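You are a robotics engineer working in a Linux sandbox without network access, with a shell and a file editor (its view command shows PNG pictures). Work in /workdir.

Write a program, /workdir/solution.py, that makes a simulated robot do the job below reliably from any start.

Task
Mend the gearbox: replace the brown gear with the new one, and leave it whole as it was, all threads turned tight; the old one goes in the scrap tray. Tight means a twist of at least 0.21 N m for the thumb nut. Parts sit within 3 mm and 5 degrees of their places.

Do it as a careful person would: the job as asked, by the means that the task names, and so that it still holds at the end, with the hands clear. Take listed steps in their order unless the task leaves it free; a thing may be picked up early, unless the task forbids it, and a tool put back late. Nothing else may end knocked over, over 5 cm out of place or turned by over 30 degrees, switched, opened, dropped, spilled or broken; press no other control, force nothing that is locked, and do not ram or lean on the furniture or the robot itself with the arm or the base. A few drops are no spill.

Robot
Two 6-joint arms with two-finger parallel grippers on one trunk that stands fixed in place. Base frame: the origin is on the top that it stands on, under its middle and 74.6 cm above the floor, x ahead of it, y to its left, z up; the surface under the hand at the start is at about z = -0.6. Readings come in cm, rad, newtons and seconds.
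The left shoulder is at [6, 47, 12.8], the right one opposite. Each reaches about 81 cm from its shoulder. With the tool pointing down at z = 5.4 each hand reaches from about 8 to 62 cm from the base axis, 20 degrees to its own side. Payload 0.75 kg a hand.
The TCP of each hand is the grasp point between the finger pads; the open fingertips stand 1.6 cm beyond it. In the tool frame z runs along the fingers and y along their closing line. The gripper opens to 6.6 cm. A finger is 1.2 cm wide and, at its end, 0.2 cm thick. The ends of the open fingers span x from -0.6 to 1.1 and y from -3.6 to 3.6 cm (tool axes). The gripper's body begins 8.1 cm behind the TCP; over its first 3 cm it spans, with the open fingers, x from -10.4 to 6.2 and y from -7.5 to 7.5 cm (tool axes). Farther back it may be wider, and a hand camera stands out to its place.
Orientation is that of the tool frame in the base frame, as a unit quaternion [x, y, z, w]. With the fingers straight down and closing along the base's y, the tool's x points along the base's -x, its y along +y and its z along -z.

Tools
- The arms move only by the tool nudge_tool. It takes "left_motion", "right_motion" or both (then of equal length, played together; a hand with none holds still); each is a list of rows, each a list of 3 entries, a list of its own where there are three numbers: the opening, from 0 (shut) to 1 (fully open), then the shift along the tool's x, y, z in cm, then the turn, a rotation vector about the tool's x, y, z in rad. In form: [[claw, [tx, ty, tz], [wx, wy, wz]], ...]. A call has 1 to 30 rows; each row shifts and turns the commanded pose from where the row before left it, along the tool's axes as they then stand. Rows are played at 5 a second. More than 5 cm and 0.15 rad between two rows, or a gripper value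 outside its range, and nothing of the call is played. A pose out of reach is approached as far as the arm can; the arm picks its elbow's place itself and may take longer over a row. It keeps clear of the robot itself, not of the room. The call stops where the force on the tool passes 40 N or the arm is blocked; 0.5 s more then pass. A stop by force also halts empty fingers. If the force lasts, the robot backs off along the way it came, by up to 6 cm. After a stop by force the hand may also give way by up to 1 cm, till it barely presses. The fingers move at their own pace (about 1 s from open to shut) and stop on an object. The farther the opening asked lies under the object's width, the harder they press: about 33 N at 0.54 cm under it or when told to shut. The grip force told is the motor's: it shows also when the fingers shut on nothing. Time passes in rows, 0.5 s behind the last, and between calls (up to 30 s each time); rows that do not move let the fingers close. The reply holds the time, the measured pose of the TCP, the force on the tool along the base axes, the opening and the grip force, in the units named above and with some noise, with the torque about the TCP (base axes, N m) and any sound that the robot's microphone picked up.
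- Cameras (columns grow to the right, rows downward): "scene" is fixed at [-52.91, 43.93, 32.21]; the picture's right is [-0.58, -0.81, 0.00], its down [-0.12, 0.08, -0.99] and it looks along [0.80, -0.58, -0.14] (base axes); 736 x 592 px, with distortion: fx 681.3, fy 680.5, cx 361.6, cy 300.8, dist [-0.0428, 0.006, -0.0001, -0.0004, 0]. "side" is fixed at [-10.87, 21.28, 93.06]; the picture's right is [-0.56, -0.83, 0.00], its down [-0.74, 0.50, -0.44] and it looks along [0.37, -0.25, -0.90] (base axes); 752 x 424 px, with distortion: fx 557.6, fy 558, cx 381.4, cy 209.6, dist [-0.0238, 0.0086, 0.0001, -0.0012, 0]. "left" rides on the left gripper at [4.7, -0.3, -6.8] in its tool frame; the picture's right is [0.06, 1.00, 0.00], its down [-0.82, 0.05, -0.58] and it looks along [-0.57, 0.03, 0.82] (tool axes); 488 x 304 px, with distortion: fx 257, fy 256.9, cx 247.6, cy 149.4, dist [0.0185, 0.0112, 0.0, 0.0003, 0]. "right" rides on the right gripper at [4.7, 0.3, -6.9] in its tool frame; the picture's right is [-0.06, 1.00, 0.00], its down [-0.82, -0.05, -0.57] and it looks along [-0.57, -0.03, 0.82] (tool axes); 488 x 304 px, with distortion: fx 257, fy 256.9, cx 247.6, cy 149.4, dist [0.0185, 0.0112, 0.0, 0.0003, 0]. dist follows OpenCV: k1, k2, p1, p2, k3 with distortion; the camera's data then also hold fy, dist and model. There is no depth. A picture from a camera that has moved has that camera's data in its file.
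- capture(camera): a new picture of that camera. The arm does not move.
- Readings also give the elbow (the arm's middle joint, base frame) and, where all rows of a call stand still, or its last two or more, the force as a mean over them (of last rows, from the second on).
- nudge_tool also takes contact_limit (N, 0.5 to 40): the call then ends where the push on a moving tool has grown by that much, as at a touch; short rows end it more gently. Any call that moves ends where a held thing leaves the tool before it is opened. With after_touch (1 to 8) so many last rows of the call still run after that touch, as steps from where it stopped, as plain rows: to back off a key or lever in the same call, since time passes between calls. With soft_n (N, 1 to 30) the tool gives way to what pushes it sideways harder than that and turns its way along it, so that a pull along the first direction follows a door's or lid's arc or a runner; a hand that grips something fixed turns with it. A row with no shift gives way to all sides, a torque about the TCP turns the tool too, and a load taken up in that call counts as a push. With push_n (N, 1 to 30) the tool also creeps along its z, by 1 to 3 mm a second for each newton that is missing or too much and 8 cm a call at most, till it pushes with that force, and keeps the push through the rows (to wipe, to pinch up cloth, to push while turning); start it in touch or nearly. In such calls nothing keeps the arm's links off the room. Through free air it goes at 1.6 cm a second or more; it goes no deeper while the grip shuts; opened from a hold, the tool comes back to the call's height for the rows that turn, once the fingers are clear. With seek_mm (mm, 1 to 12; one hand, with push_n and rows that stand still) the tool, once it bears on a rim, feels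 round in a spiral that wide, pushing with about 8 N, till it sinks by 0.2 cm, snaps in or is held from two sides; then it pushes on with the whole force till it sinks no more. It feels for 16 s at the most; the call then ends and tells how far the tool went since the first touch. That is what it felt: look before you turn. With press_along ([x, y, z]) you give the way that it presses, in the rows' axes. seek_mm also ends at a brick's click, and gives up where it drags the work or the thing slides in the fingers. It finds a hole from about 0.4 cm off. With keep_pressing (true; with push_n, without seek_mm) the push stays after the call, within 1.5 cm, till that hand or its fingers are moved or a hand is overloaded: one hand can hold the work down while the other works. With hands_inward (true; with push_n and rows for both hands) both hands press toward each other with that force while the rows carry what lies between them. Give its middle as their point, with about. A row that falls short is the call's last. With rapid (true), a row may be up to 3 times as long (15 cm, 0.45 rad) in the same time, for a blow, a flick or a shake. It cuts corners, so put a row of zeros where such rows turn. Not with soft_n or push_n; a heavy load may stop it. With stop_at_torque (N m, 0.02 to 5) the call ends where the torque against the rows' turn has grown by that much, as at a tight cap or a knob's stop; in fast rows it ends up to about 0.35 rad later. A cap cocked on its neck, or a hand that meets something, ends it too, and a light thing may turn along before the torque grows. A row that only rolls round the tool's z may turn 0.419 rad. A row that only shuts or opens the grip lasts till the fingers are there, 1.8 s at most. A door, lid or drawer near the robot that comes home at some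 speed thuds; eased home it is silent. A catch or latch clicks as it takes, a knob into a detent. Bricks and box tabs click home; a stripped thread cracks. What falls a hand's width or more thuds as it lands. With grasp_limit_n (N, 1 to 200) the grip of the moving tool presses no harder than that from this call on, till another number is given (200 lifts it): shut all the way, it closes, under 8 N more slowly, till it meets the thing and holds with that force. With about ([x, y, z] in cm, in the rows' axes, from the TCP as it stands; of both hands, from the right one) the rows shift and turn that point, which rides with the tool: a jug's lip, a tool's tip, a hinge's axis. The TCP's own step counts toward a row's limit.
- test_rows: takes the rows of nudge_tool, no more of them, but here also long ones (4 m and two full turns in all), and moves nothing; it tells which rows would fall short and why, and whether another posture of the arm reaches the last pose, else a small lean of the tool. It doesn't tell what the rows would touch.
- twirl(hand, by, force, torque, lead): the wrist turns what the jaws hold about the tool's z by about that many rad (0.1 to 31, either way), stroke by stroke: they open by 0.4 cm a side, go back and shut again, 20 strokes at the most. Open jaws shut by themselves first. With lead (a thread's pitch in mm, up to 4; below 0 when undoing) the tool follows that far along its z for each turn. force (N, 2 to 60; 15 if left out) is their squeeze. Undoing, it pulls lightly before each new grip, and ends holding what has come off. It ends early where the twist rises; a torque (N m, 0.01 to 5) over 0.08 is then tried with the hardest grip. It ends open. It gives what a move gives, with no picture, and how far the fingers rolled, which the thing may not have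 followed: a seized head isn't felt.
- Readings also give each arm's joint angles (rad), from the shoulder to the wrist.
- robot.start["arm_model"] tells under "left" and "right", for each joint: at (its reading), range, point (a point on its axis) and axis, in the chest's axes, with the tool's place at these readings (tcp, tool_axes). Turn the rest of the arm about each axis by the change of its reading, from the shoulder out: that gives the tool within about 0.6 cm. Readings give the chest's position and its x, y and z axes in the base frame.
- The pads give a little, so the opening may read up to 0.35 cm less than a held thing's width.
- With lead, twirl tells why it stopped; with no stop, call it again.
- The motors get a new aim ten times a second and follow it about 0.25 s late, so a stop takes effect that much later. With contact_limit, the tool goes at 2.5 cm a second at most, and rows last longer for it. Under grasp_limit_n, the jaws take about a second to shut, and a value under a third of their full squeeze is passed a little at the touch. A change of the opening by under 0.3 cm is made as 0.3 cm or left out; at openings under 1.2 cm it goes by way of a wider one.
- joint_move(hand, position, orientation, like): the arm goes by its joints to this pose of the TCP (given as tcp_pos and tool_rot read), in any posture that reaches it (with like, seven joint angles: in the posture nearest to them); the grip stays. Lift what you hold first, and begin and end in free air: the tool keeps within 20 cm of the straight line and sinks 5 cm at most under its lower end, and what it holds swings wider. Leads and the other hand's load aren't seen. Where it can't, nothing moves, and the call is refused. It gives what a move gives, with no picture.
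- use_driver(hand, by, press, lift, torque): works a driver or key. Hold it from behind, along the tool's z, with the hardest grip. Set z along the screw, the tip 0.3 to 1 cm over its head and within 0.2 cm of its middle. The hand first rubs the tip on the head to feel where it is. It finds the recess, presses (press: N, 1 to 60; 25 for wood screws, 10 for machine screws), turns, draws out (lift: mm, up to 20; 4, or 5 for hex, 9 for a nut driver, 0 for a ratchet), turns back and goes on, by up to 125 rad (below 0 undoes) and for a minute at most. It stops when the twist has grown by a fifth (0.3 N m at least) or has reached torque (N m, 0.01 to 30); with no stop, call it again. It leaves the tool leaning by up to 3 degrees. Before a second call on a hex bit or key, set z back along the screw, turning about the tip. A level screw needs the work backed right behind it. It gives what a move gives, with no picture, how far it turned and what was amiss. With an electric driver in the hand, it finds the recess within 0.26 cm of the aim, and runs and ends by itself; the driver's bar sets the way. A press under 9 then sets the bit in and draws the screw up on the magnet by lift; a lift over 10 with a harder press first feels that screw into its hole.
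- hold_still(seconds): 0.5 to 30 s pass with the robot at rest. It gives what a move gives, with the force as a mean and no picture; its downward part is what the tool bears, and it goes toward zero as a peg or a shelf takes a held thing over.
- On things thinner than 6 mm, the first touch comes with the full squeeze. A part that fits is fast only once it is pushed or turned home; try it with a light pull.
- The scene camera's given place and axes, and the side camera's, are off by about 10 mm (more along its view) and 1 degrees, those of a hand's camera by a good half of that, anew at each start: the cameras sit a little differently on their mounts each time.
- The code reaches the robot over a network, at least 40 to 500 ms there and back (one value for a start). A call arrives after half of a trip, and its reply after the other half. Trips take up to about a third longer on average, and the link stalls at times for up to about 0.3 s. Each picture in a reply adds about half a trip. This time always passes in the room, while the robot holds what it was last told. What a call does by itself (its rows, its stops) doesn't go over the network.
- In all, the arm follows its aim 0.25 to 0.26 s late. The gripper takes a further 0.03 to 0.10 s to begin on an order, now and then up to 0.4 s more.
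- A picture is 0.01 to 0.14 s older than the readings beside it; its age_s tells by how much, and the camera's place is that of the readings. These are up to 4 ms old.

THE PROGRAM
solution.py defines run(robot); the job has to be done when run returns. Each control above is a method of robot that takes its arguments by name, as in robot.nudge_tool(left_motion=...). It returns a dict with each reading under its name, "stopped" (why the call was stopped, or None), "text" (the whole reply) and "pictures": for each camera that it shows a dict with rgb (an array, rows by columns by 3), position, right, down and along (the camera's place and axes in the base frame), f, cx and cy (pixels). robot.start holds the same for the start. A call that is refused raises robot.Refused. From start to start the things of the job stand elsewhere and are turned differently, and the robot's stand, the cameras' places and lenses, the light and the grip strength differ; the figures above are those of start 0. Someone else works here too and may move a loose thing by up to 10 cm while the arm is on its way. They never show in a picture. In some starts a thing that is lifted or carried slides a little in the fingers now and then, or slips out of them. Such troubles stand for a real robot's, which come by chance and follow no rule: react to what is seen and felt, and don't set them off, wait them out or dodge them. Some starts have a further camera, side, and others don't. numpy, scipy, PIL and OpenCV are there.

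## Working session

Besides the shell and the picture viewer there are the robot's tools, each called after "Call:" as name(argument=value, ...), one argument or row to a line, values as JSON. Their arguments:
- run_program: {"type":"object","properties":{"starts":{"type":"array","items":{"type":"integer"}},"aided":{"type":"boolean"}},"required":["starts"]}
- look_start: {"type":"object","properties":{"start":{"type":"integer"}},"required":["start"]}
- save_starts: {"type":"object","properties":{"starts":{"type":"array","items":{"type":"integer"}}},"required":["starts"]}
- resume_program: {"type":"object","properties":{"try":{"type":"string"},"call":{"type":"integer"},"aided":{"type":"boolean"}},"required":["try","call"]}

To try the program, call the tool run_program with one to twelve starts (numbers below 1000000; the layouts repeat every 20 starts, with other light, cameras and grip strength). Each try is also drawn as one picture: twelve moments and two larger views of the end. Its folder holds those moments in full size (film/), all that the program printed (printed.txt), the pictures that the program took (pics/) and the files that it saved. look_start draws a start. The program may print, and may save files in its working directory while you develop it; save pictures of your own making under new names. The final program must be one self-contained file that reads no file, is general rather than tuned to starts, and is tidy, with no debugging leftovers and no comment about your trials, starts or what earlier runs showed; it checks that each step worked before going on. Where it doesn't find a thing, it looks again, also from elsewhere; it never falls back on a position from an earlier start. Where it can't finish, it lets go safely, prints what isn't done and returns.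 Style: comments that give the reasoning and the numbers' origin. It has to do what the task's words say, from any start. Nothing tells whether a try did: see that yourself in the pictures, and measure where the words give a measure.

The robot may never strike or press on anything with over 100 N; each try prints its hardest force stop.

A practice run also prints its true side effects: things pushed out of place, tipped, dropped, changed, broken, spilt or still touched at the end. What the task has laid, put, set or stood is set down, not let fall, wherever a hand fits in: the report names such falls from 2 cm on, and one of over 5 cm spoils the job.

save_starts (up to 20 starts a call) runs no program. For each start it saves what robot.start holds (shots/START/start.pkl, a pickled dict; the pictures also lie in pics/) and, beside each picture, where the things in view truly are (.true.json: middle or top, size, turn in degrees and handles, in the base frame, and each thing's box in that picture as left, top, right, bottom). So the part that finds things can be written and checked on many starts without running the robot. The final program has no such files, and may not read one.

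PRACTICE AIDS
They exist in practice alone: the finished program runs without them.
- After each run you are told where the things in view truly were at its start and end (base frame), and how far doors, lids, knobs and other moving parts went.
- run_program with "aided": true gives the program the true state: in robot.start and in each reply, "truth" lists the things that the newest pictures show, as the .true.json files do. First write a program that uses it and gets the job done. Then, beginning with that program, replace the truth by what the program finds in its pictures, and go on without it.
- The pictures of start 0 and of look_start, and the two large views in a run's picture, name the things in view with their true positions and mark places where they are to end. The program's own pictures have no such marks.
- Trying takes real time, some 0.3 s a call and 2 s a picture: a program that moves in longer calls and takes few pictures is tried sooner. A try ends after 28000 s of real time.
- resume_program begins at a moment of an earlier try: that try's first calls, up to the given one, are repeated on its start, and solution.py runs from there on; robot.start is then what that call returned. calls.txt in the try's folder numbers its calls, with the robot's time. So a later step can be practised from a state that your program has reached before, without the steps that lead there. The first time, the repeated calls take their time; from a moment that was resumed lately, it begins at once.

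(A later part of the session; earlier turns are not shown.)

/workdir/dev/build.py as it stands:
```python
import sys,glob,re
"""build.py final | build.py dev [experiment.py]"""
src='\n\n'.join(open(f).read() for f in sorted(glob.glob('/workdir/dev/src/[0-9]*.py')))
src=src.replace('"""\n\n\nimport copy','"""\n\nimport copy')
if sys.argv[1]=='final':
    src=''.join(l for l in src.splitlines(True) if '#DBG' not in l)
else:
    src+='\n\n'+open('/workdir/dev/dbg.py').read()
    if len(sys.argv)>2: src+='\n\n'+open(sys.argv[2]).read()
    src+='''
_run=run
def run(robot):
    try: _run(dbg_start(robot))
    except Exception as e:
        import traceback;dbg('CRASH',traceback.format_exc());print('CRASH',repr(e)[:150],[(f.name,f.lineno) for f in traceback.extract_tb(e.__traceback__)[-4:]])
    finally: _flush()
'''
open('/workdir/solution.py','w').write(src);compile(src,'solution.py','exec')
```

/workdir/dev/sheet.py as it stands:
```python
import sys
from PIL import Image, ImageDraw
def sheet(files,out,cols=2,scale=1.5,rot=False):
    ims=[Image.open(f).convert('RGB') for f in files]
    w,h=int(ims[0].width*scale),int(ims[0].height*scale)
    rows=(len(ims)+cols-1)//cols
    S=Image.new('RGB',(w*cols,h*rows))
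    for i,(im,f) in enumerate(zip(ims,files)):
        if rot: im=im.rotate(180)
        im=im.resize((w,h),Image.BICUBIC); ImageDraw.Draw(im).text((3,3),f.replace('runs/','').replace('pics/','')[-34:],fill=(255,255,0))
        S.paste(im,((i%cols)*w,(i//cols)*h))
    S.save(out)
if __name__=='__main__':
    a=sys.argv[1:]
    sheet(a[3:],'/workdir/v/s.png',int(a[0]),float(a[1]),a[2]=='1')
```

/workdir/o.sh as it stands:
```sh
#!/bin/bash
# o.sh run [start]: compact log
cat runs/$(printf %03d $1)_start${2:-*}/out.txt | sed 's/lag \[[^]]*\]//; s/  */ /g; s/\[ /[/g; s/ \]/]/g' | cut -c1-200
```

Call:
run_program(
  starts=[110,111,112,113,114,115,116,117,118,119],
)

```text
start 110: the program ran to its end; ended at 1549 s after 679 calls; force stops 0; side effects: none; picture: runs/049_start110/film.png
truly, at the start (base frame, cm): brass pinion middle [15.0, 1.5, 3.1], turned -100.0 degrees; large gear middle [13.2, -8.5, 1.6], turned -100.0 degrees; new gear middle [26.2, -1.3, 0.2], turned 23.0 degrees; bridge bar middle [14.0, -3.9, 3.5], turned -100.0 degrees; hand wheel middle [15.0, 1.5, 6.8], turned -100.0 degrees; thumb nut middle [16.0, 6.7, 4.8], turned -100.0 degrees; thumb nut middle [12.1, -14.6, 4.8], turned -100.0 degrees; brown gear middle [14.3, -2.5, 1.6], turned -100.0 degrees; scrap top [17.7, -29.3, -0.6], turned -115.0 degrees; leaflet middle [47.3, -16.0, 12.3], turned -103.0 degrees; scrap tray middle [17.7, -29.3, 0.3], turned -115.0 degrees
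truly, at the end (base frame, cm): brass pinion middle [15.0, 1.5, 3.1], turned -100.0 degrees; large gear middle [13.2, -8.5, 1.6], turned -100.0 degrees; new gear middle [14.3, -2.5, 1.6], turned 80.0 degrees; bridge bar middle [14.1, -4.0, 3.5], turned -100.0 degrees; hand wheel middle [15.0, 1.5, 6.8], turned -100.0 degrees; thumb nut middle [16.0, 6.7, 4.8], turned 138.0 degrees; thumb nut middle [12.1, -14.6, 4.8], turned -155.0 degrees; brown gear middle [18.6, -29.0, 0.6], turned -88.0 degrees; scrap top [17.7, -29.3, -0.6], turned -115.0 degrees; scrap tray middle [17.7, -29.3, 0.3], turned -115.0 degrees; leaflet middle [47.3, -16.0, 12.3], turned -103.0 degrees; oil can middle [43.3, -60.1, 8.3], turned -88.0 degrees
thumb nut tightened to 0.47 N m
thumb nut tightened to 0.46 N m
done

start 111: the program ran to its end; ended at 1533 s after 671 calls; force stops 0; side effects: none; picture: runs/049_start111/film.png
truly, at the start (base frame, cm): brass pinion middle [25.0, -1.8, 3.9], turned -98.0 degrees; large gear middle [23.6, -11.8, 2.5], turned -98.0 degrees; new gear middle [30.3, -23.5, 1.1], turned -27.0 degrees; bridge bar middle [24.2, -7.3, 4.3], turned -98.0 degrees; hand wheel middle [25.0, -1.8, 7.7], turned -98.0 degrees; thumb nut middle [25.7, 3.4, 5.6], turned -98.0 degrees; thumb nut middle [22.8, -18.0, 5.6], turned -98.0 degrees; brown gear middle [24.4, -5.8, 2.5], turned -98.0 degrees; scrap top [23.9, -37.1, 0.3], turned -103.0 degrees; scrap tray middle [23.9, -37.1, 1.1], turned -103.0 degrees; oil can middle [56.3, -61.9, 9.1], turned -86.0 degrees; leaflet middle [51.8, -20.4, 13.1], turned -111.0 degrees
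truly, at the end (base frame, cm): brass pinion middle [25.0, -1.8, 3.9], turned -98.0 degrees; large gear middle [23.6, -11.8, 2.5], turned -98.0 degrees; new gear middle [24.4, -5.8, 2.5], turned -25.0 degrees; bridge bar middle [24.2, -7.3, 4.3], turned -98.0 degrees; hand wheel middle [25.0, -1.8, 7.7], turned -99.0 degrees; thumb nut middle [25.7, 3.4, 5.6], turned 142.0 degrees; thumb nut middle [22.8, -18.0, 5.7], turned 178.0 degrees; brown gear middle [24.2, -36.3, 1.5], turned -72.0 degrees; scrap top [23.9, -37.1, 0.3], turned -103.0 degrees; scrap tray middle [23.9, -37.1, 1.1], turned -103.0 degrees; leaflet middle [51.8, -20.4, 13.1], turned -111.0 degrees
thumb nut tightened to 0.43 N m
thumb nut tightened to 0.42 N m
done

start 112: the program ran to its end; ended at 1559 s after 682 calls; force stops 0; side effects: none; picture: runs/049_start112/film.png
truly, at the start (base frame, cm): brass pinion middle [16.5, 14.3, 3.2], turned -76.0 degrees; large gear middle [19.0, 4.5, 1.8], turned -76.0 degrees; new gear middle [12.9, -20.0, 0.4], turned -164.0 degrees; bridge bar middle [17.8, 9.0, 3.6], turned -76.0 degrees; hand wheel middle [16.5, 14.3, 7.0], turned -76.0 degrees; thumb nut middle [15.2, 19.5, 4.9], turned -76.0 degrees; thumb nut middle [20.5, -1.5, 4.9], turned -76.0 degrees; brown gear middle [17.5, 10.4, 1.8], turned -76.0 degrees; scrap top [29.2, -21.5, -0.4], turned -95.0 degrees; leaflet middle [40.0, 24.6, 12.4], turned -82.0 degrees; scrap tray middle [29.2, -21.5, 0.4], turned -95.0 degrees
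truly, at the end (base frame, cm): brass pinion middle [16.5, 14.3, 3.2], turned -77.0 degrees; large gear middle [19.0, 4.5, 1.8], turned -76.0 degrees; new gear middle [17.5, 10.4, 1.8], turned 104.0 degrees; bridge bar middle [17.9, 9.1, 3.6], turned -76.0 degrees; hand wheel middle [16.5, 14.3, 7.0], turned -77.0 degrees; thumb nut middle [15.2, 19.5, 4.9], turned -140.0 degrees; thumb nut middle [20.5, -1.5, 5.0], turned 151.0 degrees; brown gear middle [29.3, -21.0, 0.8], turned 117.0 degrees; scrap top [29.2, -21.5, -0.4], turned -95.0 degrees; leaflet middle [40.0, 24.6, 12.4], turned -82.0 degrees; scrap tray middle [29.2, -21.5, 0.4], turned -95.0 degrees
thumb nut tightened to 0.57 N m
thumb nut tightened to 0.55 N m
done

start 113: the program ran to its end; ended at 1592 s after 700 calls; force stops 0; side effects: none; picture: runs/049_start113/film.png
truly, at the start (base frame, cm): brass pinion middle [13.5, 5.2, 3.2], turned -60.0 degrees; large gear middle [18.5, -3.6, 1.8], turned -60.0 degrees; new gear middle [25.0, -23.6, 0.4], turned 103.0 degrees; bridge bar middle [16.2, 0.4, 3.6], turned -60.0 degrees; hand wheel middle [13.5, 5.2, 7.0], turned -60.0 degrees; thumb nut middle [10.8, 9.7, 4.9], turned -60.0 degrees; thumb nut middle [21.6, -8.9, 4.9], turned -60.0 degrees; brown gear middle [15.5, 1.7, 1.8], turned -60.0 degrees; scrap top [37.6, -19.9, -0.4], turned -58.0 degrees; leaflet middle [44.1, 9.0, 12.4], turned -66.0 degrees; scrap tray middle [37.6, -19.9, 0.4], turned -58.0 degrees
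truly, at the end (base frame, cm): brass pinion middle [13.4, 5.2, 3.2], turned -60.0 degrees; large gear middle [18.5, -3.6, 1.8], turned -60.0 degrees; new gear middle [15.5, 1.6, 1.8], turned 102.0 degrees; bridge bar middle [16.2, 0.5, 3.6], turned -60.0 degrees; hand wheel middle [13.5, 5.2, 7.0], turned -60.0 degrees; thumb nut middle [10.8, 9.7, 4.9], turned -135.0 degrees; thumb nut middle [21.6, -8.9, 4.9], turned -124.0 degrees; brown gear middle [37.7, -19.8, 0.8], turned 120.0 degrees; scrap top [37.6, -19.9, -0.4], turned -58.0 degrees; scrap tray middle [37.6, -19.9, 0.4], turned -58.0 degrees; leaflet middle [44.1, 9.0, 12.4], turned -66.0 degrees
trying again: the bridge bar slipped out of the fingers
thumb nut tightened to 0.46 N m
thumb nut tightened to 0.51 N m
done

start 114: the program ran to its end; ended at 1578 s after 678 calls; force stops 0; side effects: none; picture: runs/049_start114/film.png
truly, at the start (base frame, cm): brass pinion middle [15.9, -1.2, 3.9], turned -84.0 degrees; large gear middle [17.0, -11.2, 2.4], turned -84.0 degrees; new gear middle [9.5, -29.7, 1.0], turned -52.0 degrees; bridge bar middle [16.5, -6.6, 4.3], turned -84.0 degrees; hand wheel middle [15.9, -1.2, 7.6], turned -84.0 degrees; thumb nut middle [15.3, 4.1, 5.6], turned -84.0 degrees; thumb nut middle [17.7, -17.3, 5.6], turned -84.0 degrees; brown gear middle [16.3, -5.2, 2.4], turned -84.0 degrees; scrap top [23.3, -30.4, 0.2], turned -76.0 degrees; scrap tray middle [23.3, -30.4, 1.1], turned -76.0 degrees
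truly, at the end (base frame, cm): brass pinion middle [15.9, -1.2, 3.9], turned -84.0 degrees; large gear middle [17.0, -11.2, 2.4], turned -84.0 degrees; new gear middle [16.3, -5.1, 2.4], turned -48.0 degrees; bridge bar middle [16.4, -6.7, 4.3], turned -84.0 degrees; hand wheel middle [15.9, -1.1, 7.6], turned -84.0 degrees; thumb nut middle [15.3, 4.1, 5.6], turned 154.0 degrees; thumb nut middle [17.7, -17.3, 5.6], turned 164.0 degrees; brown gear middle [23.4, -29.6, 1.4], turned -76.0 degrees; scrap top [23.3, -30.4, 0.2], turned -76.0 degrees; scrap tray middle [23.3, -30.4, 1.1], turned -76.0 degrees
thumb nut tightened to 0.52 N m
thumb nut tightened to 0.45 N m
done

start 115: the program ran to its end; ended at 1508 s after 680 calls; force stops 0; side effects: none; picture: runs/049_start115/film.png
truly, at the start (base frame, cm): brass pinion middle [18.9, 6.7, 3.8], turned -76.0 degrees; large gear middle [21.4, -3.0, 2.3], turned -76.0 degrees; new gear middle [10.9, -20.6, 0.9], turned 154.0 degrees; bridge bar middle [20.2, 1.4, 4.2], turned -76.0 degrees; hand wheel middle [18.9, 6.7, 7.5], turned -76.0 degrees; thumb nut middle [17.6, 11.9, 5.5], turned -76.0 degrees; thumb nut middle [22.9, -9.0, 5.5], turned -76.0 degrees; brown gear middle [19.9, 2.8, 2.3], turned -76.0 degrees; scrap top [29.7, -26.0, 0.1], turned 145.0 degrees; leaflet middle [47.8, 16.7, 13.0], turned -80.0 degrees; scrap tray middle [29.7, -26.0, 1.0], turned 145.0 degrees
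truly, at the end (base frame, cm): brass pinion middle [18.9, 6.7, 3.8], turned -76.0 degrees; large gear middle [21.4, -3.0, 2.3], turned -76.0 degrees; new gear middle [19.9, 2.8, 2.3], turned 158.0 degrees; bridge bar middle [20.2, 1.3, 4.2], turned -76.0 degrees; hand wheel middle [18.9, 6.8, 7.5], turned -76.0 degrees; thumb nut middle [17.6, 11.9, 5.5], turned 160.0 degrees; thumb nut middle [22.9, -9.0, 5.5], turned -175.0 degrees; brown gear middle [29.8, -25.8, 1.3], turned -66.0 degrees; scrap top [29.7, -26.0, 0.1], turned 145.0 degrees; scrap tray middle [29.7, -26.0, 1.0], turned 145.0 degrees; leaflet middle [47.8, 16.7, 13.0], turned -80.0 degrees
thumb nut tightened to 0.48 N m
thumb nut tightened to 0.54 N m
done

start 116: the program ran to its end; ended at 1769 s after 709 calls; force stops 0; side effects: none; picture: runs/049_start116/film.png
truly, at the start (base frame, cm): brass pinion middle [23.4, 7.4, 4.0], turned -80.0 degrees; large gear middle [25.2, -2.6, 2.6], turned -80.0 degrees; new gear middle [38.6, -8.2, 1.2], turned -161.0 degrees; bridge bar middle [24.4, 2.0, 4.4], turned -80.0 degrees; hand wheel middle [23.4, 7.4, 7.8], turned -80.0 degrees; thumb nut middle [22.5, 12.6, 5.8], turned -80.0 degrees; thumb nut middle [26.3, -8.7, 5.8], turned -80.0 degrees; brown gear middle [24.1, 3.4, 2.6], turned -80.0 degrees; scrap top [36.9, -21.4, 0.4], turned -81.0 degrees; scrap tray middle [36.9, -21.4, 1.2], turned -81.0 degrees; leaflet middle [58.1, 8.5, 13.3], turned -73.0 degrees
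truly, at the end (base frame, cm): brass pinion middle [23.4, 7.4, 4.0], turned -80.0 degrees; large gear middle [25.2, -2.6, 2.6], turned -80.0 degrees; new gear middle [24.1, 3.4, 2.6], turned 9.0 degrees; bridge bar middle [24.3, 2.0, 4.4], turned -80.0 degrees; hand wheel middle [23.4, 7.4, 7.8], turned -79.0 degrees; thumb nut middle [22.5, 12.6, 5.8], turned 158.0 degrees; thumb nut middle [26.3, -8.7, 5.8], turned 152.0 degrees; brown gear middle [37.4, -21.3, 1.6], turned -53.0 degrees; scrap top [36.9, -21.4, 0.4], turned -81.0 degrees; scrap tray middle [36.9, -21.4, 1.2], turned -81.0 degrees
thumb nut tightened to 0.52 N m
thumb nut tightened to 0.50 N m
done

start 117: the program ran to its end; ended at 1507 s after 661 calls; force stops 0; side effects: none; picture: runs/049_start117/film.png
truly, at the start (base frame, cm): brass pinion middle [19.5, 0.0, 3.5], turned -77.0 degrees; large gear middle [21.8, -9.8, 2.0], turned -77.0 degrees; new gear middle [17.7, -28.4, 0.6], turned -59.0 degrees; bridge bar middle [20.8, -5.4, 3.9], turned -77.0 degrees; hand wheel middle [19.5, 0.0, 7.2], turned -77.0 degrees; thumb nut middle [18.4, 5.2, 5.2], turned -77.0 degrees; thumb nut middle [23.1, -15.9, 5.2], turned -77.0 degrees; brown gear middle [20.4, -3.9, 2.0], turned -77.0 degrees; scrap top [40.3, -29.3, -0.2], turned -75.0 degrees; scrap tray middle [40.3, -29.3, 0.7], turned -75.0 degrees
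truly, at the end (base frame, cm): brass pinion middle [19.5, 0.0, 3.5], turned -78.0 degrees; large gear middle [21.8, -9.8, 2.0], turned -77.0 degrees; new gear middle [20.5, -3.9, 2.0], turned 174.0 degrees; bridge bar middle [20.7, -5.3, 3.9], turned -77.0 degrees; hand wheel middle [19.5, 0.0, 7.2], turned -78.0 degrees; thumb nut middle [18.4, 5.2, 5.2], turned 149.0 degrees; thumb nut middle [23.1, -15.9, 5.2], turned -157.0 degrees; brown gear middle [40.5, -30.1, 1.0], turned -43.0 degrees; scrap top [40.3, -29.3, -0.2], turned -75.0 degrees; scrap tray middle [40.3, -29.3, 0.7], turned -75.0 degrees; leaflet middle [40.0, 6.1, 12.7], turned -76.0 degrees
thumb nut tightened to 0.56 N m
thumb nut tightened to 0.43 N m
done

start 118: the program ran to its end; ended at 1764 s after 749 calls; force stops 0; side effects: none; picture: runs/049_start118/film.png
truly, at the start (base frame, cm): brass pinion middle [9.4, 10.0, 3.9], turned -84.0 degrees; large gear middle [10.6, 0.0, 2.5], turned -84.0 degrees; new gear middle [1.4, -20.2, 1.1], turned 86.0 degrees; bridge bar middle [10.1, 4.5, 4.3], turned -84.0 degrees; hand wheel middle [9.4, 10.0, 7.7], turned -84.0 degrees; thumb nut middle [8.8, 15.3, 5.7], turned -84.0 degrees; thumb nut middle [11.3, -6.2, 5.7], turned -84.0 degrees; brown gear middle [9.9, 6.0, 2.5], turned -84.0 degrees; scrap top [21.1, -22.8, 0.3], turned -52.0 degrees; leaflet middle [42.4, 20.3, 13.1], turned -86.0 degrees; scrap tray middle [21.1, -22.8, 1.1], turned -52.0 degrees; oil can middle [54.5, -40.7, 9.2], turned -72.0 degrees
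truly, at the end (base frame, cm): brass pinion middle [9.4, 10.0, 3.9], turned -83.0 degrees; large gear middle [10.6, 0.0, 2.5], turned -84.0 degrees; new gear middle [9.9, 6.0, 2.5], turned 96.0 degrees; bridge bar middle [10.0, 4.6, 4.3], turned -83.0 degrees; hand wheel middle [9.4, 10.0, 7.7], turned -83.0 degrees; thumb nut middle [8.8, 15.3, 5.7], turned -146.0 degrees; thumb nut middle [11.3, -6.2, 5.7], turned 56.0 degrees; brown gear middle [21.8, -22.3, 1.5], turned 9.0 degrees; scrap top [21.1, -22.8, 0.3], turned -52.0 degrees; scrap tray middle [21.1, -22.8, 1.1], turned -52.0 degrees; leaflet middle [42.4, 20.3, 13.1], turned -86.0 degrees; oil can middle [54.5, -40.7, 9.2], turned -72.0 degrees
thumb nut tightened to 0.44 N m
thumb nut tightened to 0.45 N m
done

start 119: the program ran to its end; ended at 1865 s after 788 calls; force stops 0; side effects: none; picture: runs/049_start119/film.png
truly, at the start (base frame, cm): brass pinion middle [21.3, -1.0, 3.2], turned -88.0 degrees; large gear middle [21.7, -11.1, 1.7], turned -88.0 degrees; new gear middle [2.3, -29.6, 0.3], turned -122.0 degrees; bridge bar middle [21.5, -6.5, 3.6], turned -88.0 degrees; hand wheel middle [21.3, -1.0, 6.9], turned -88.0 degrees; thumb nut middle [21.1, 4.3, 4.9], turned -88.0 degrees; thumb nut middle [21.9, -17.3, 4.9], turned -88.0 degrees; brown gear middle [21.5, -5.1, 1.7], turned -88.0 degrees; scrap top [26.2, -33.5, -0.5], turned 46.0 degrees; scrap tray middle [26.2, -33.5, 0.4], turned 46.0 degrees; leaflet middle [48.2, -11.7, 12.4], turned -92.0 degrees
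truly, at the end (base frame, cm): brass pinion middle [21.3, -1.0, 3.2], turned -89.0 degrees; large gear middle [21.7, -11.1, 1.7], turned -88.0 degrees; new gear middle [21.5, -5.1, 1.7], turned 110.0 degrees; bridge bar middle [21.5, -6.5, 3.6], turned -88.0 degrees; hand wheel middle [21.3, -1.0, 6.9], turned -88.0 degrees; thumb nut middle [21.1, 4.3, 4.9], turned 150.0 degrees; thumb nut middle [21.9, -17.3, 4.9], turned 141.0 degrees; brown gear middle [26.0, -33.5, 0.7], turned -75.0 degrees; scrap top [26.2, -33.5, -0.5], turned 46.0 degrees; scrap tray middle [26.2, -33.5, 0.4], turned 46.0 degrees; leaflet middle [48.2, -11.7, 12.4], turned -92.0 degrees
thumb nut tightened to 0.54 N m
thumb nut tightened to 0.46 N m
trying again: the hand wheel is not where it was
trying again: the hand wheel slipped out of the fingers
trying again: the hand wheel slipped out of the fingers
done
```

View /workdir/runs/049_start119/film.png

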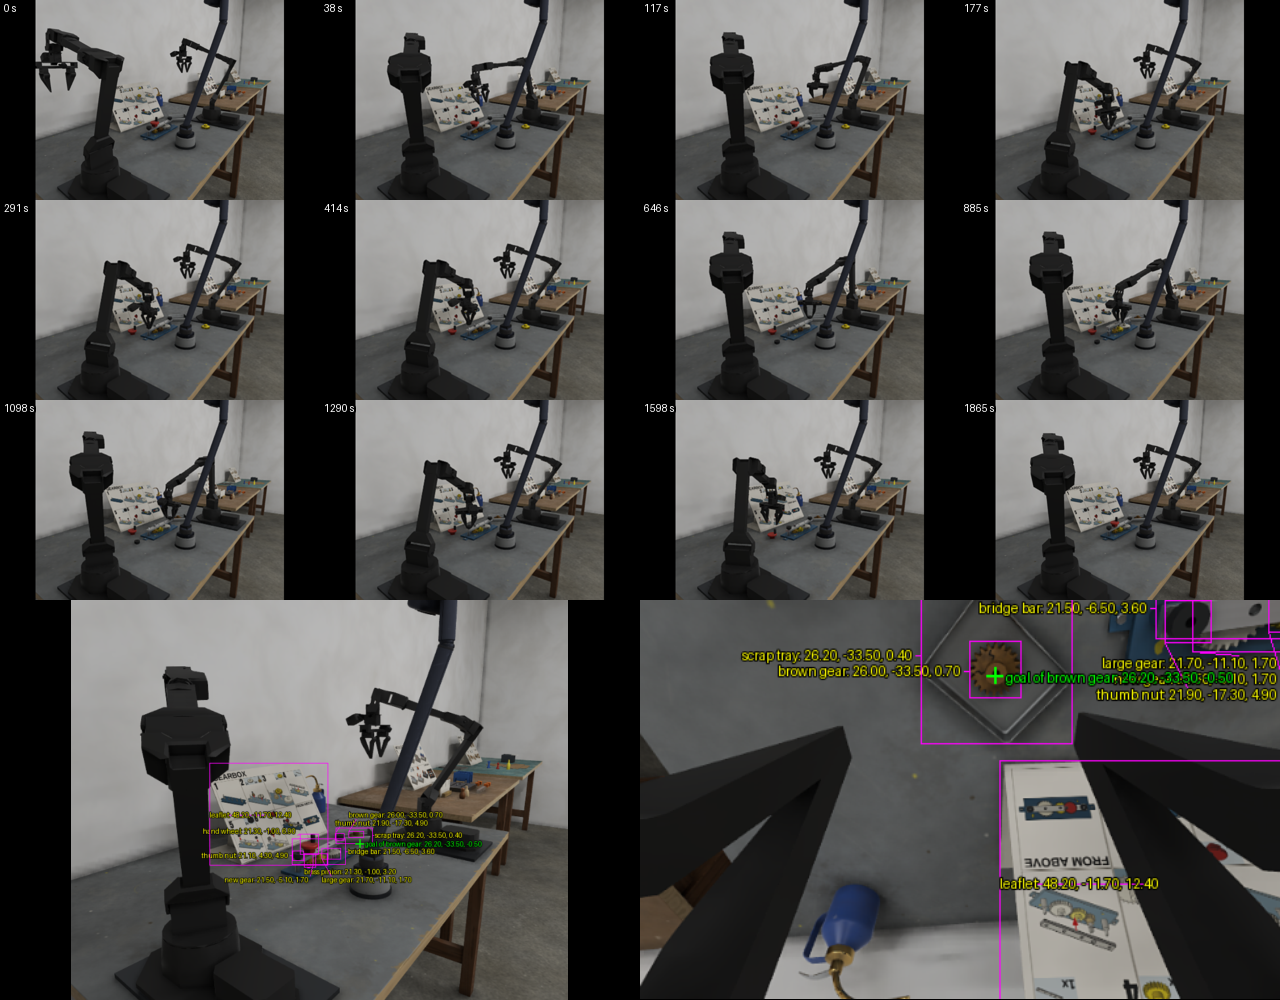

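```bash
cd /workdir/runs/049_start119; ls pics/*.png | wc -l; ls pics/*.png | tail -42 | xargs -n1 basename | tr '\n' ' '; cd /workdir; python3 dev/sheet.py 6 0.5 0 $(ls runs/049_start119/pics/*.png | tail -42)
```

```text
168
713_left.png 715_left.png 721_left.png 726_left.png 728_left.png 730_left.png 732_left.png 735_left.png 739_left.png 741_left.png 744_left.png 750_left.png 752_left.png 754_left.png 756_left.png 759_left.png 761_left.png 763_left.png 765_left.png 767_left.png 770_right.png 772_right.png 775_right.png 777_right.png 780_left.png 782_left.png 785_left.png 788_left.png 792_left.png 797_left.png 805_left.png 807_left.png 810_left.png 812_left.png 815_left.png 818_left.png 822_left.png 827_left.png 830_left.png 836_left.png 843_left.png 848_left.png 
```

View /workdir/v/s.png

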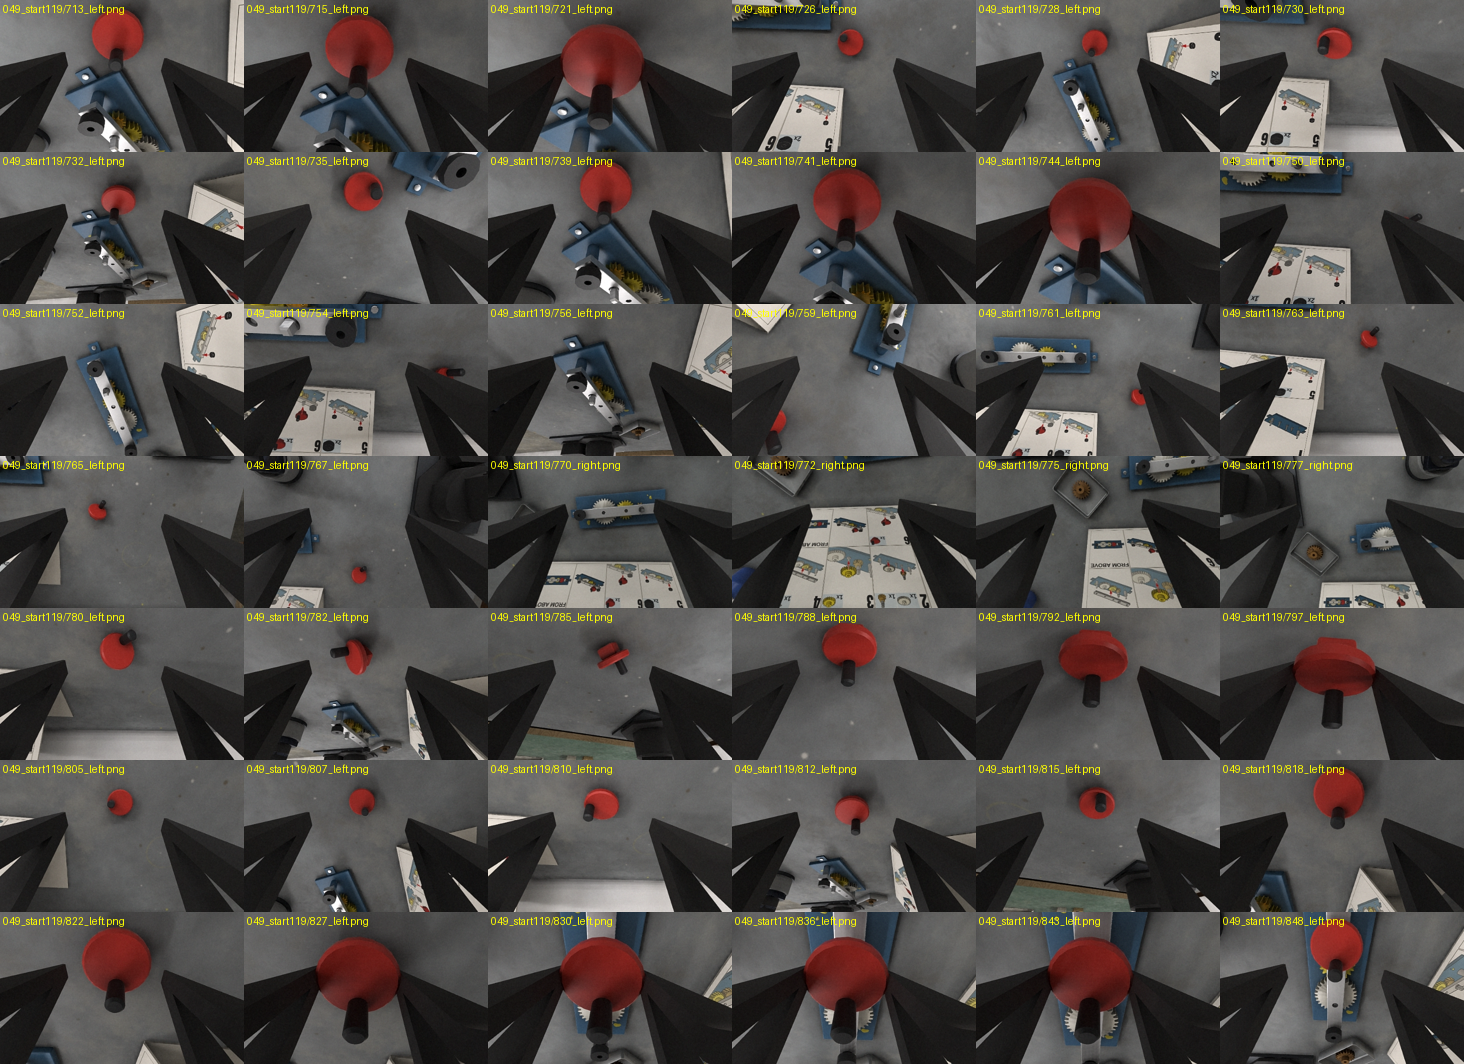

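```bash
cd /workdir/dev; python3 build.py dev inj.py; cat ../t.sh ../e.sh
```

```text
#!/bin/bash
# troubles of all starts of a run, with the last locate before each
for d in runs/$(printf %03d $1)_start*; do s=${d##*start}; ./o.sh $1 $s | awk -v s=$s '/ locate /{l=$0} /TROUBLE/{t=$0; sub(/.*TROUBLE (the )?/,"",t); sub(/ (\[|None).*/,"",t); print s, t, "|", l}' | sed -E 's/(\.[0-9])[0-9]+( |\])/\1\2/4g; s/(thumb|hand|bridge) (nut|wheel|bar)/\2/g; s/locate .*hits //; s/share //' | head -${2:-3}; done | cut -c1-190
#!/bin/bash
# events only
./o.sh $1 $2 | grep -e INJECT -e TROUBLE -e recognize -e "] grab" -e "] lay" -e STEP${3:+ -e $3} | sed -E 's/(\.[0-9])[0-9]+( |\])/\1\2/g; s/(thumb|hand|bridge) (nut|wheel|bar)/\2/; s/recognize/rec/; s/support/s/' | awk '/STEP/{s=$0;next}{if(s){print s;s=""};print}' | cut -c1-150
```

Call:
run_program(
  starts=[71,72,73,74,75,76],
  aided=true,
)

```text
start 71: the program ran to its end; ended at 2154 s after 911 calls; force stops 0; side effects: none; picture: runs/050_start71/film.png
truly, at the start (base frame, cm): brass pinion middle [25.0, -1.8, 3.3], turned -98.0 degrees; large gear middle [23.6, -11.8, 1.9], turned -98.0 degrees; new gear middle [30.3, -23.5, 0.5], turned -27.0 degrees; bridge bar middle [24.2, -7.3, 3.7], turned -98.0 degrees; hand wheel middle [25.0, -1.8, 7.1], turned -98.0 degrees; thumb nut middle [25.7, 3.4, 5.1], turned -98.0 degrees; thumb nut middle [22.8, -18.0, 5.1], turned -98.0 degrees; brown gear middle [24.4, -5.8, 1.9], turned -98.0 degrees; scrap top [23.9, -37.1, -0.3], turned -103.0 degrees; scrap tray middle [23.9, -37.1, 0.5], turned -103.0 degrees; leaflet middle [51.8, -20.4, 12.6], turned -111.0 degrees
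truly, at the end (base frame, cm): brass pinion middle [25.0, -1.8, 3.3], turned -97.0 degrees; large gear middle [23.6, -11.8, 1.9], turned -101.0 degrees; new gear middle [24.4, -5.9, 1.9], turned -42.0 degrees; bridge bar middle [24.3, -7.3, 3.7], turned -97.0 degrees; hand wheel middle [25.0, -1.8, 7.1], turned -97.0 degrees; thumb nut middle [25.7, 3.4, 5.1], turned -156.0 degrees; thumb nut middle [22.8, -18.0, 5.1], turned -98.0 degrees; brown gear middle [24.0, -37.1, 0.9], turned -1.0 degrees; scrap top [23.9, -37.1, -0.3], turned -103.0 degrees; scrap tray middle [23.9, -37.1, 0.5], turned -103.0 degrees; leaflet middle [51.8, -20.4, 12.6], turned -111.0 degrees
done

start 72: the program ran to its end; ended at 2245 s after 971 calls; force stops 0; side effects: none; picture: runs/050_start72/film.png
truly, at the start (base frame, cm): brass pinion middle [16.5, 14.3, 3.1], turned -76.0 degrees; large gear middle [19.0, 4.5, 1.7], turned -76.0 degrees; new gear middle [12.9, -20.0, 0.3], turned -164.0 degrees; bridge bar middle [17.8, 9.0, 3.5], turned -76.0 degrees; hand wheel middle [16.5, 14.3, 6.9], turned -76.0 degrees; thumb nut middle [15.2, 19.5, 4.9], turned -76.0 degrees; thumb nut middle [20.5, -1.5, 4.9], turned -76.0 degrees; brown gear middle [17.5, 10.4, 1.7], turned -76.0 degrees; scrap top [29.2, -21.5, -0.5], turned -95.0 degrees; leaflet middle [40.0, 24.6, 12.3], turned -82.0 degrees; scrap tray middle [29.2, -21.5, 0.3], turned -95.0 degrees
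truly, at the end (base frame, cm): brass pinion middle [16.5, 14.3, 3.1], turned -77.0 degrees; large gear middle [19.0, 4.5, 1.7], turned -76.0 degrees; new gear middle [17.5, 10.4, 1.7], turned 122.0 degrees; bridge bar middle [17.9, 8.9, 3.5], turned -75.0 degrees; hand wheel middle [16.5, 14.3, 6.9], turned -75.0 degrees; thumb nut middle [15.2, 19.5, 4.9], turned -137.0 degrees; thumb nut middle [20.5, -1.5, 4.9], turned 158.0 degrees; brown gear middle [30.0, -21.5, 0.7], turned 36.0 degrees; scrap top [29.2, -21.5, -0.5], turned -95.0 degrees; leaflet middle [40.0, 24.6, 12.3], turned -82.0 degrees; scrap tray middle [29.2, -21.5, 0.3], turned -95.0 degrees
done

start 73: the program ran to its end; ended at 2607 s after 920 calls; force stops 0; side effects: gd cracked was dropped, not set down; picture: runs/050_start73/film.png
truly, at the start (base frame, cm): brass pinion middle [13.5, 5.2, 3.8], turned -60.0 degrees; large gear middle [18.5, -3.6, 2.4], turned -60.0 degrees; new gear middle [25.0, -23.6, 1.0], turned 103.0 degrees; bridge bar middle [16.2, 0.4, 4.2], turned -60.0 degrees; hand wheel middle [13.5, 5.2, 7.6], turned -60.0 degrees; thumb nut middle [10.8, 9.7, 5.6], turned -60.0 degrees; thumb nut middle [21.6, -8.9, 5.6], turned -60.0 degrees; brown gear middle [15.5, 1.7, 2.4], turned -60.0 degrees; scrap top [37.6, -19.9, 0.2], turned -58.0 degrees; leaflet middle [44.1, 9.0, 13.1], turned -66.0 degrees; scrap tray middle [37.6, -19.9, 1.0], turned -58.0 degrees
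truly, at the end (base frame, cm): brass pinion middle [13.5, 5.2, 3.8], turned -60.0 degrees; large gear middle [18.5, -3.6, 2.4], turned -59.0 degrees; new gear middle [15.5, 1.6, 2.4], turned -151.0 degrees; bridge bar middle [16.2, 0.5, 4.2], turned -60.0 degrees; hand wheel middle [13.5, 5.2, 7.6], turned -60.0 degrees; thumb nut middle [10.8, 9.7, 5.6], turned 95.0 degrees; thumb nut middle [21.6, -8.9, 5.6], turned -51.0 degrees; brown gear middle [38.5, -21.0, 1.4], turned -163.0 degrees; scrap top [37.6, -19.9, 0.2], turned -58.0 degrees; scrap tray middle [37.6, -19.9, 1.0], turned -58.0 degrees; leaflet middle [44.1, 9.0, 13.1], turned -66.0 degrees
done

start 74: the program ran to its end; ended at 1975 s after 847 calls; force stops 0; side effects: none; picture: runs/050_start74/film.png
truly, at the start (base frame, cm): brass pinion middle [15.9, -1.2, 3.9], turned -84.0 degrees; large gear middle [17.0, -11.2, 2.4], turned -84.0 degrees; new gear middle [9.5, -29.7, 1.0], turned -52.0 degrees; bridge bar middle [16.5, -6.6, 4.3], turned -84.0 degrees; hand wheel middle [15.9, -1.2, 7.6], turned -84.0 degrees; thumb nut middle [15.3, 4.1, 5.6], turned -84.0 degrees; thumb nut middle [17.7, -17.3, 5.6], turned -84.0 degrees; brown gear middle [16.3, -5.2, 2.4], turned -84.0 degrees; scrap top [23.3, -30.4, 0.2], turned -76.0 degrees; scrap tray middle [23.3, -30.4, 1.1], turned -76.0 degrees; oil can middle [60.8, -51.9, 9.1], turned -72.0 degrees; leaflet middle [49.0, 9.4, 13.1], turned -77.0 degrees
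truly, at the end (base frame, cm): brass pinion middle [15.9, -1.1, 3.9], turned -83.0 degrees; large gear middle [17.0, -11.2, 2.4], turned -84.0 degrees; new gear middle [16.3, -5.2, 2.4], turned -49.0 degrees; bridge bar middle [16.4, -6.5, 4.3], turned -84.0 degrees; hand wheel middle [15.9, -1.1, 7.6], turned -85.0 degrees; thumb nut middle [15.3, 4.1, 5.6], turned -177.0 degrees; thumb nut middle [17.7, -17.3, 5.6], turned 64.0 degrees; brown gear middle [23.5, -30.4, 1.4], turned -74.0 degrees; scrap top [23.3, -30.4, 0.2], turned -76.0 degrees; scrap tray middle [23.3, -30.4, 1.1], turned -76.0 degrees
done

start 75: the program ran to its end; ended at 2478 s after 918 calls; force stops 3, the hardest at 42 N; side effects: none; picture: runs/050_start75/film.png
truly, at the start (base frame, cm): brass pinion middle [18.9, 6.8, 3.2], turned -76.0 degrees; large gear middle [21.4, -3.0, 1.7], turned -76.0 degrees; new gear middle [10.9, -20.6, 0.3], turned 154.0 degrees; bridge bar middle [20.2, 1.4, 3.6], turned -76.0 degrees; hand wheel middle [18.9, 6.8, 6.9], turned -76.0 degrees; thumb nut middle [17.5, 11.9, 4.9], turned -76.0 degrees; thumb nut middle [22.9, -9.0, 4.9], turned -76.0 degrees; brown gear middle [19.9, 2.8, 1.7], turned -76.0 degrees; scrap top [29.7, -26.0, -0.5], turned 145.0 degrees; leaflet middle [47.8, 16.8, 12.4], turned -80.0 degrees; scrap tray middle [29.7, -26.0, 0.4], turned 145.0 degrees; oil can middle [70.4, -37.3, 8.4], turned -64.0 degrees
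truly, at the end (base frame, cm): brass pinion middle [18.9, 6.8, 3.2], turned -75.0 degrees; large gear middle [21.4, -3.1, 1.7], turned -77.0 degrees; new gear middle [19.9, 2.8, 1.7], turned -22.0 degrees; bridge bar middle [20.2, 1.5, 3.6], turned -75.0 degrees; hand wheel middle [18.8, 6.8, 6.9], turned -74.0 degrees; thumb nut middle [17.5, 11.9, 4.9], turned 162.0 degrees; thumb nut middle [22.9, -9.0, 4.9], turned -143.0 degrees; brown gear middle [29.6, -26.2, 0.7], turned -137.0 degrees; scrap top [29.7, -26.0, -0.5], turned 145.0 degrees; scrap tray middle [29.7, -26.0, 0.4], turned 145.0 degrees; leaflet middle [47.8, 16.8, 12.4], turned -80.0 degrees
done

start 76: the program ran to its end; ended at 2337 s after 914 calls; force stops 0; side effects: none; picture: runs/050_start76/film.png
truly, at the start (base frame, cm): brass pinion middle [23.4, 7.4, 3.9], turned -80.0 degrees; large gear middle [25.2, -2.6, 2.4], turned -80.0 degrees; new gear middle [38.6, -8.2, 1.0], turned -161.0 degrees; bridge bar middle [24.4, 2.0, 4.3], turned -80.0 degrees; hand wheel middle [23.4, 7.4, 7.6], turned -80.0 degrees; thumb nut middle [22.5, 12.6, 5.6], turned -80.0 degrees; thumb nut middle [26.3, -8.7, 5.6], turned -80.0 degrees; brown gear middle [24.1, 3.4, 2.4], turned -80.0 degrees; scrap top [36.9, -21.4, 0.2], turned -81.0 degrees; scrap tray middle [36.9, -21.4, 1.1], turned -81.0 degrees; leaflet middle [58.1, 8.5, 13.1], turned -73.0 degrees
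truly, at the end (base frame, cm): brass pinion middle [23.4, 7.4, 3.9], turned -79.0 degrees; large gear middle [25.2, -2.6, 2.4], turned -78.0 degrees; new gear middle [24.1, 3.4, 2.4], turned -10.0 degrees; bridge bar middle [24.4, 1.9, 4.3], turned -80.0 degrees; hand wheel middle [23.4, 7.4, 7.6], turned -78.0 degrees; thumb nut middle [22.5, 12.6, 5.6], turned -111.0 degrees; thumb nut middle [26.3, -8.7, 5.6], turned -170.0 degrees; brown gear middle [37.0, -21.1, 1.4], turned -110.0 degrees; scrap top [36.9, -21.4, 0.2], turned -81.0 degrees; scrap tray middle [36.9, -21.4, 1.1], turned -81.0 degrees
done
```

```bash
cd /workdir; ./e.sh 50 73 | head -50; echo; ./e.sh 50 75 | head -50
```

```text
[40] rec new gear 94/0.90/1.0 92/0.92/1.0 82/0.83/1.0 s -0.1 [25.1 -4.5 -0.0 -143.4 0.0] true [25.1 -4.4 0.0 162.8 0.]
[44] STEP remove wheel
[56] INJECT wheel [-5.6 9.2 9.1 -46.1 0.4]
[56] TROUBLE the wheel slipped out of the fingers [-4.7 14.8 -2.1 54.8 145.] 
[68] rec wheel 53/1.00/1.0 65/0.87/1.0 64/1.00/1.0 s -0.2 [-4.8 14.9 3.4 -125.3 143.4] true [-4.8 14.9 -2.4 59.8 145.]
[68] grab wheel left 7.5 [-5.2 14.6 2.9 -137.0 7.] 5.18
[77] lay wheel 21.3 [-6.1 11.8 2.8 170.9 95.1] tool [-7.5 12.1 3.2 168.7 41.7]
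[95] rec wheel 75/0.96/1.0 83/0.94/1.0 89/0.88/1.0 s -0.2 [-9.1 12.1 0.8 165.2 55.5] true [-8.9 12.2 -1.0 164.8 56.]
[95] grab wheel left 0.6 [-8.6 12.0 3.0 -15.1 28.] 5.19
[104] lay wheel 0.0 [-10.9 12. 0.0 180. 0.3] tool [-11.2 12. 3.4 -0.0 28.5]
[122] rec wheel 82/0.96/1.0 97/0.98/1.0 91/0.99/1.0 s -0.1 [-11.2 11.9 -0.0 178.0 1.0] true [-11.0 11.9 0.0 179.8 0.]
[122] STEP remove nut
[220] INJECT nut [-14.0 -0.3 7. -117.6 0.6]
[220] TROUBLE the nut slipped out of the fingers [-16.6 -5.1 0.0 -4.1 180.] 
[233] rec nut 49/0.94/1.0 42/0.83/1.0 41/0.92/1.0 s 0.3 [-16.7 -4.8 2.0 87.3 179.6] true [-16.6 -5.1 0.0 -4.1 180.]
[233] grab nut left 2.3 [-17.2 -4.9 2.0 12.1 42.] 2.894
[242] lay nut 21.4 [-25. 4. 1.7 -80.1 102.3] tool [-25.3 3.2 2.1 -115.8 35.2]
[262] rec nut 47/0.98/1.0 26/0.93/1.0 49/1.00/1.0 s -0.2 [-25.1 4.0 1.2 63.4 89.3] true [-25.0 4.1 -0.5 154.8 90.]
[262] grab nut left 0.5 [-24.8 4.7 2.4 -116.4 42.] 2.954
[272] lay nut 2.7 [-25. 4. 0.2 60.6 13.2] tool [-25.5 2.8 2.4 -111.9 41.6]
[291] rec nut 47/0.92/1.0 21/0.86/1.0 40/0.81/1.0 s -0.0 [-25.4 3.7 -0.0 -147.0 0.7] true [-25.2 3.7 0.0 92.8 0.]
[291] STEP remove nut
[387] INJECT nut [11.0 -10.8 2.1 179.3 0.4]
[387] TROUBLE the nut slipped out of the fingers [14.0 -11.2 -0.5 51.8 90.] 
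[398] rec nut 40/0.99/1.0 51/1.00/1.0 37/0.90/1.0 s -0.1 [14.1 -11.2 1.4 -38.0 89.4] true [14.0 -11.2 -0.5 51.8 90.]
[398] grab nut right 0.9 [14.7 -11.7 2.4 142.0 42.] 2.973
[408] lay nut 2.2 [13. -14. 0.1 90.2 8.9] tool [12.8 -15.0 1.7 -96.0 40.7]
[426] rec nut 51/0.95/1.0 51/0.96/1.0 50/0.92/1.0 s 0.1 [12.9 -14.1 0.0 62.1 0.8] true [13.0 -14.1 0.0 -118.1 0.]
[426] STEP remove bar
[438] INJECT bar [-6.9 2.1 8.7 -35.2 0.2]
[438] TROUBLE the bar slipped out of the fingers [-3.4 3.2 0.0 -32.1 86.] 
[449] rec bar 34/0.27/0.4 22/0.13/0.5 52/0.16/0.2 s -0.3 [-7.1 4.0 2.6 0.6 1.8] true [-3.4 3.2 0.0 -32.1 86.]
[456] rec bar 106/0.85/1.0 88/0.90/1.0 298/1.00/1.0 s -0.7 [-3.9 3.0 2.6 92.2 83.2] true [-3.4 3.2 0.0 -32.1 86.]
[456] grab bar left 11.5 [-3.6 2.9 3.9 -33.2 0.] 1.296
[465] lay bar 9.0 [-19. 6. 1.6 86.9 34.5] tool [-19.6 5.6 2.4 -85.4 48.7]
[482] rec bar 287/1.00/1.0 280/1.00/1.0 331/1.00/1.0 s -0.0 [-20.3 7.2 -0.0 -91.2 1.0] true [-20.2 7.2 0.0 -91.1 0.]
[482] STEP scrap brown gear
[500] INJECT brown gear [28.6 7.5 13.6 105.5 7.6]
[500] TROUBLE the brown gear slipped out of the fingers [29.7 8.5 0.4 -103.1 180.] 
[513] rec brown gear 54/0.82/1.0 99/0.94/1.0 79/0.89/1.0 s -0.2 [29.7 8.5 2.6 112.5 179.3] true [29.7 8.5 0.4 -103.1 180.]
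[517] STEP refit new gear
[534] INJECT new gear [-1.2 0.2 6.3 -145.1 0.6]
[534] TROUBLE the new gear slipped out of the fingers [1.1 0.9 2.1 158.8 24.] 
[549] rec new gear 76/0.86/1.0 74/0.85/1.0 121/0.90/1.0 s -0.1 [1.1 0.9 3.7 126.9 26.2] true [1.1 0.9 2.1 158.8 24.]
[554] grab new gear left 0.1 [1.5 1.0 5.4 16.6 14.] 5.437
[564] lay new gear 0.4 [-1.9 12.0 0.1 150.0 2.1] tool [-1.9 12.0 1.9 41.2 13.4]
[582] rec new gear 83/0.90/1.0 74/0.79/1.0 103/0.74/1.0 s -0.2 [-1.9 12.1 -0.0 -84.2 2.6] true [-1.8 12.1 0.0 -174.1 0.]
[761] STEP tighten nut
[765] TROUBLE the nut is not where it was [-19.3 -0.9 0.0 88.8 0.] 
[775] rec nut 50/0.98/1.0 42/0.83/1.0 48/0.95/1.0 s 0.0 [-19.4 -0.8 0.0 87.1 0.5] true [-19.3 -0.9 0.0 88.8 0.]

[40] rec new gear 94/0.93/1.0 82/0.85/1.0 75/0.75/1.0 s -0.2 [19.0 -14.5 -0.1 -94.1 0.6] true [19. -14.5 -0.0 -130.4 0.]
[44] STEP remove wheel
[54] INJECT wheel [-5.9 11.9 2.5 -60.1 0.5]
[54] TROUBLE the wheel slipped out of the fingers [-4.7 10.1 -1.0 -58.4 56.] 
[67] rec wheel 88/0.99/1.0 67/0.82/1.0 91/0.97/1.0 s -0.0 [-4.2 10. 0.9 -61.9 52.8] true [-4.4 9.5 -1.0 -63.4 56.]
[67] grab wheel left 0.8 [-4.1 9.6 3.1 -61.9 21.] 5.19
[76] lay wheel 0.4 [-5.9 12. 0.0 0. 2.2] tool [-6.5 12. 3.4 0.5 34.8]
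[93] rec wheel 82/0.96/1.0 74/0.90/1.0 97/1.00/1.0 s -0.1 [-6.4 11.8 -0.0 1.0 0.4] true [-6.1 11.8 -0.0 0.5 0.]
[319] STEP scrap brown gear
[337] INJECT brown gear [-1.3 -0.2 4.6 -2.4 0.5]
[337] TROUBLE the brown gear slipped out of the fingers [-1.4 0.0 1.3 0.5 0.] 
[351] rec brown gear 71/0.78/1.0 35/0.58/1.0 67/0.59/1.0 s -0.2 [-1.3 -0.0 2.5 90.7 176.5] true [-1.4 0.0 1.3 0.5 0.]
[356] grab brown gear right 3.7 [-0.4 0.3 2.6 22.0 42.] 5.435
[365] lay brown gear 20.2 [20. 11. 2.7 27.7 89.2] tool [18.8 10.4 3.4 29.3 48.9]
[382] rec brown gear 76/0.96/1.0 76/0.91/1.0 72/0.91/1.0 s 0.1 [19.1 10.1 2.8 -149.4 90.8] true [19.1 10.0 -0.9 -60.4 90.]
[382] grab brown gear right 0.8 [19.0 10.1 3.7 30.4 42.] 5.393
[390] lay brown gear 2.2 [24.1 17.0 0.3 -179.9 6.6] tool [24.8 17.1 1.6 9.5 42.0]
[408] rec brown gear 93/0.92/1.0 82/0.85/1.0 84/0.77/1.0 s -0.0 [23.9 16.9 0.0 -126.2 0.8] true [23.9 16.9 -0.0 -18.4 0.]
[436] STEP refit new gear
[453] INJECT new gear [9.7 -8.5 4.9 -140.7 0.8]
[453] TROUBLE the new gear slipped out of the fingers [14.1 -11.5 -0.4 -157.4 24.] 
[466] rec new gear 79/0.87/1.0 70/0.61/1.0 90/0.86/1.0 s -0.1 [14.1 -11.4 1.0 1.1 24.0] true [14.1 -11.5 -0.4 -157.4 24.]
[471] grab new gear right 0.2 [13.9 -11.4 2.9 172.2 14.] 5.4
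[478] TROUBLE the fingers did not close on the new gear [19.2 -18.0 -0.0 -170.4 0.] 
[492] rec new gear 91/0.91/1.0 36/0.93/1.0 78/0.77/1.0 s -0.2 [19.3 -18.0 -0.2 9.3 0.2] true [19.2 -18.0 -0.0 -170.4 0.]
[525] STEP refit bar
[540] TROUBLE the left arm met something [-21.9 -8.9 -0.0 -30.4 0.] 
[553] rec bar 230/1.00/1.0 61/1.00/1.0 295/0.99/1.0 s 0.0 [-22.0 -8.9 0.0 -30.0 0.1] true [-21.9 -8.9 -0.0 -30.4 0.]
[567] TROUBLE the left arm met something [-21.9 -8.9 -0.0 -30.4 0.] 
[579] rec bar 229/1.00/1.0 346/0.97/0.9 292/0.99/1.0 s -0.1 [-22.1 -9. -0.0 -30.1 0.5] true [-21.9 -8.9 -0.0 -30.4 0.]
[593] TROUBLE the left arm met something [-21.9 -8.9 -0.0 -30.4 0.] 
[605] rec bar 231/1.00/1.0 346/0.97/0.9 285/1.00/1.0 s -0.1 [-22.0 -8.9 -0.0 -30.3 0.5] true [-21.9 -8.9 -0.0 -30.4 0.]
```

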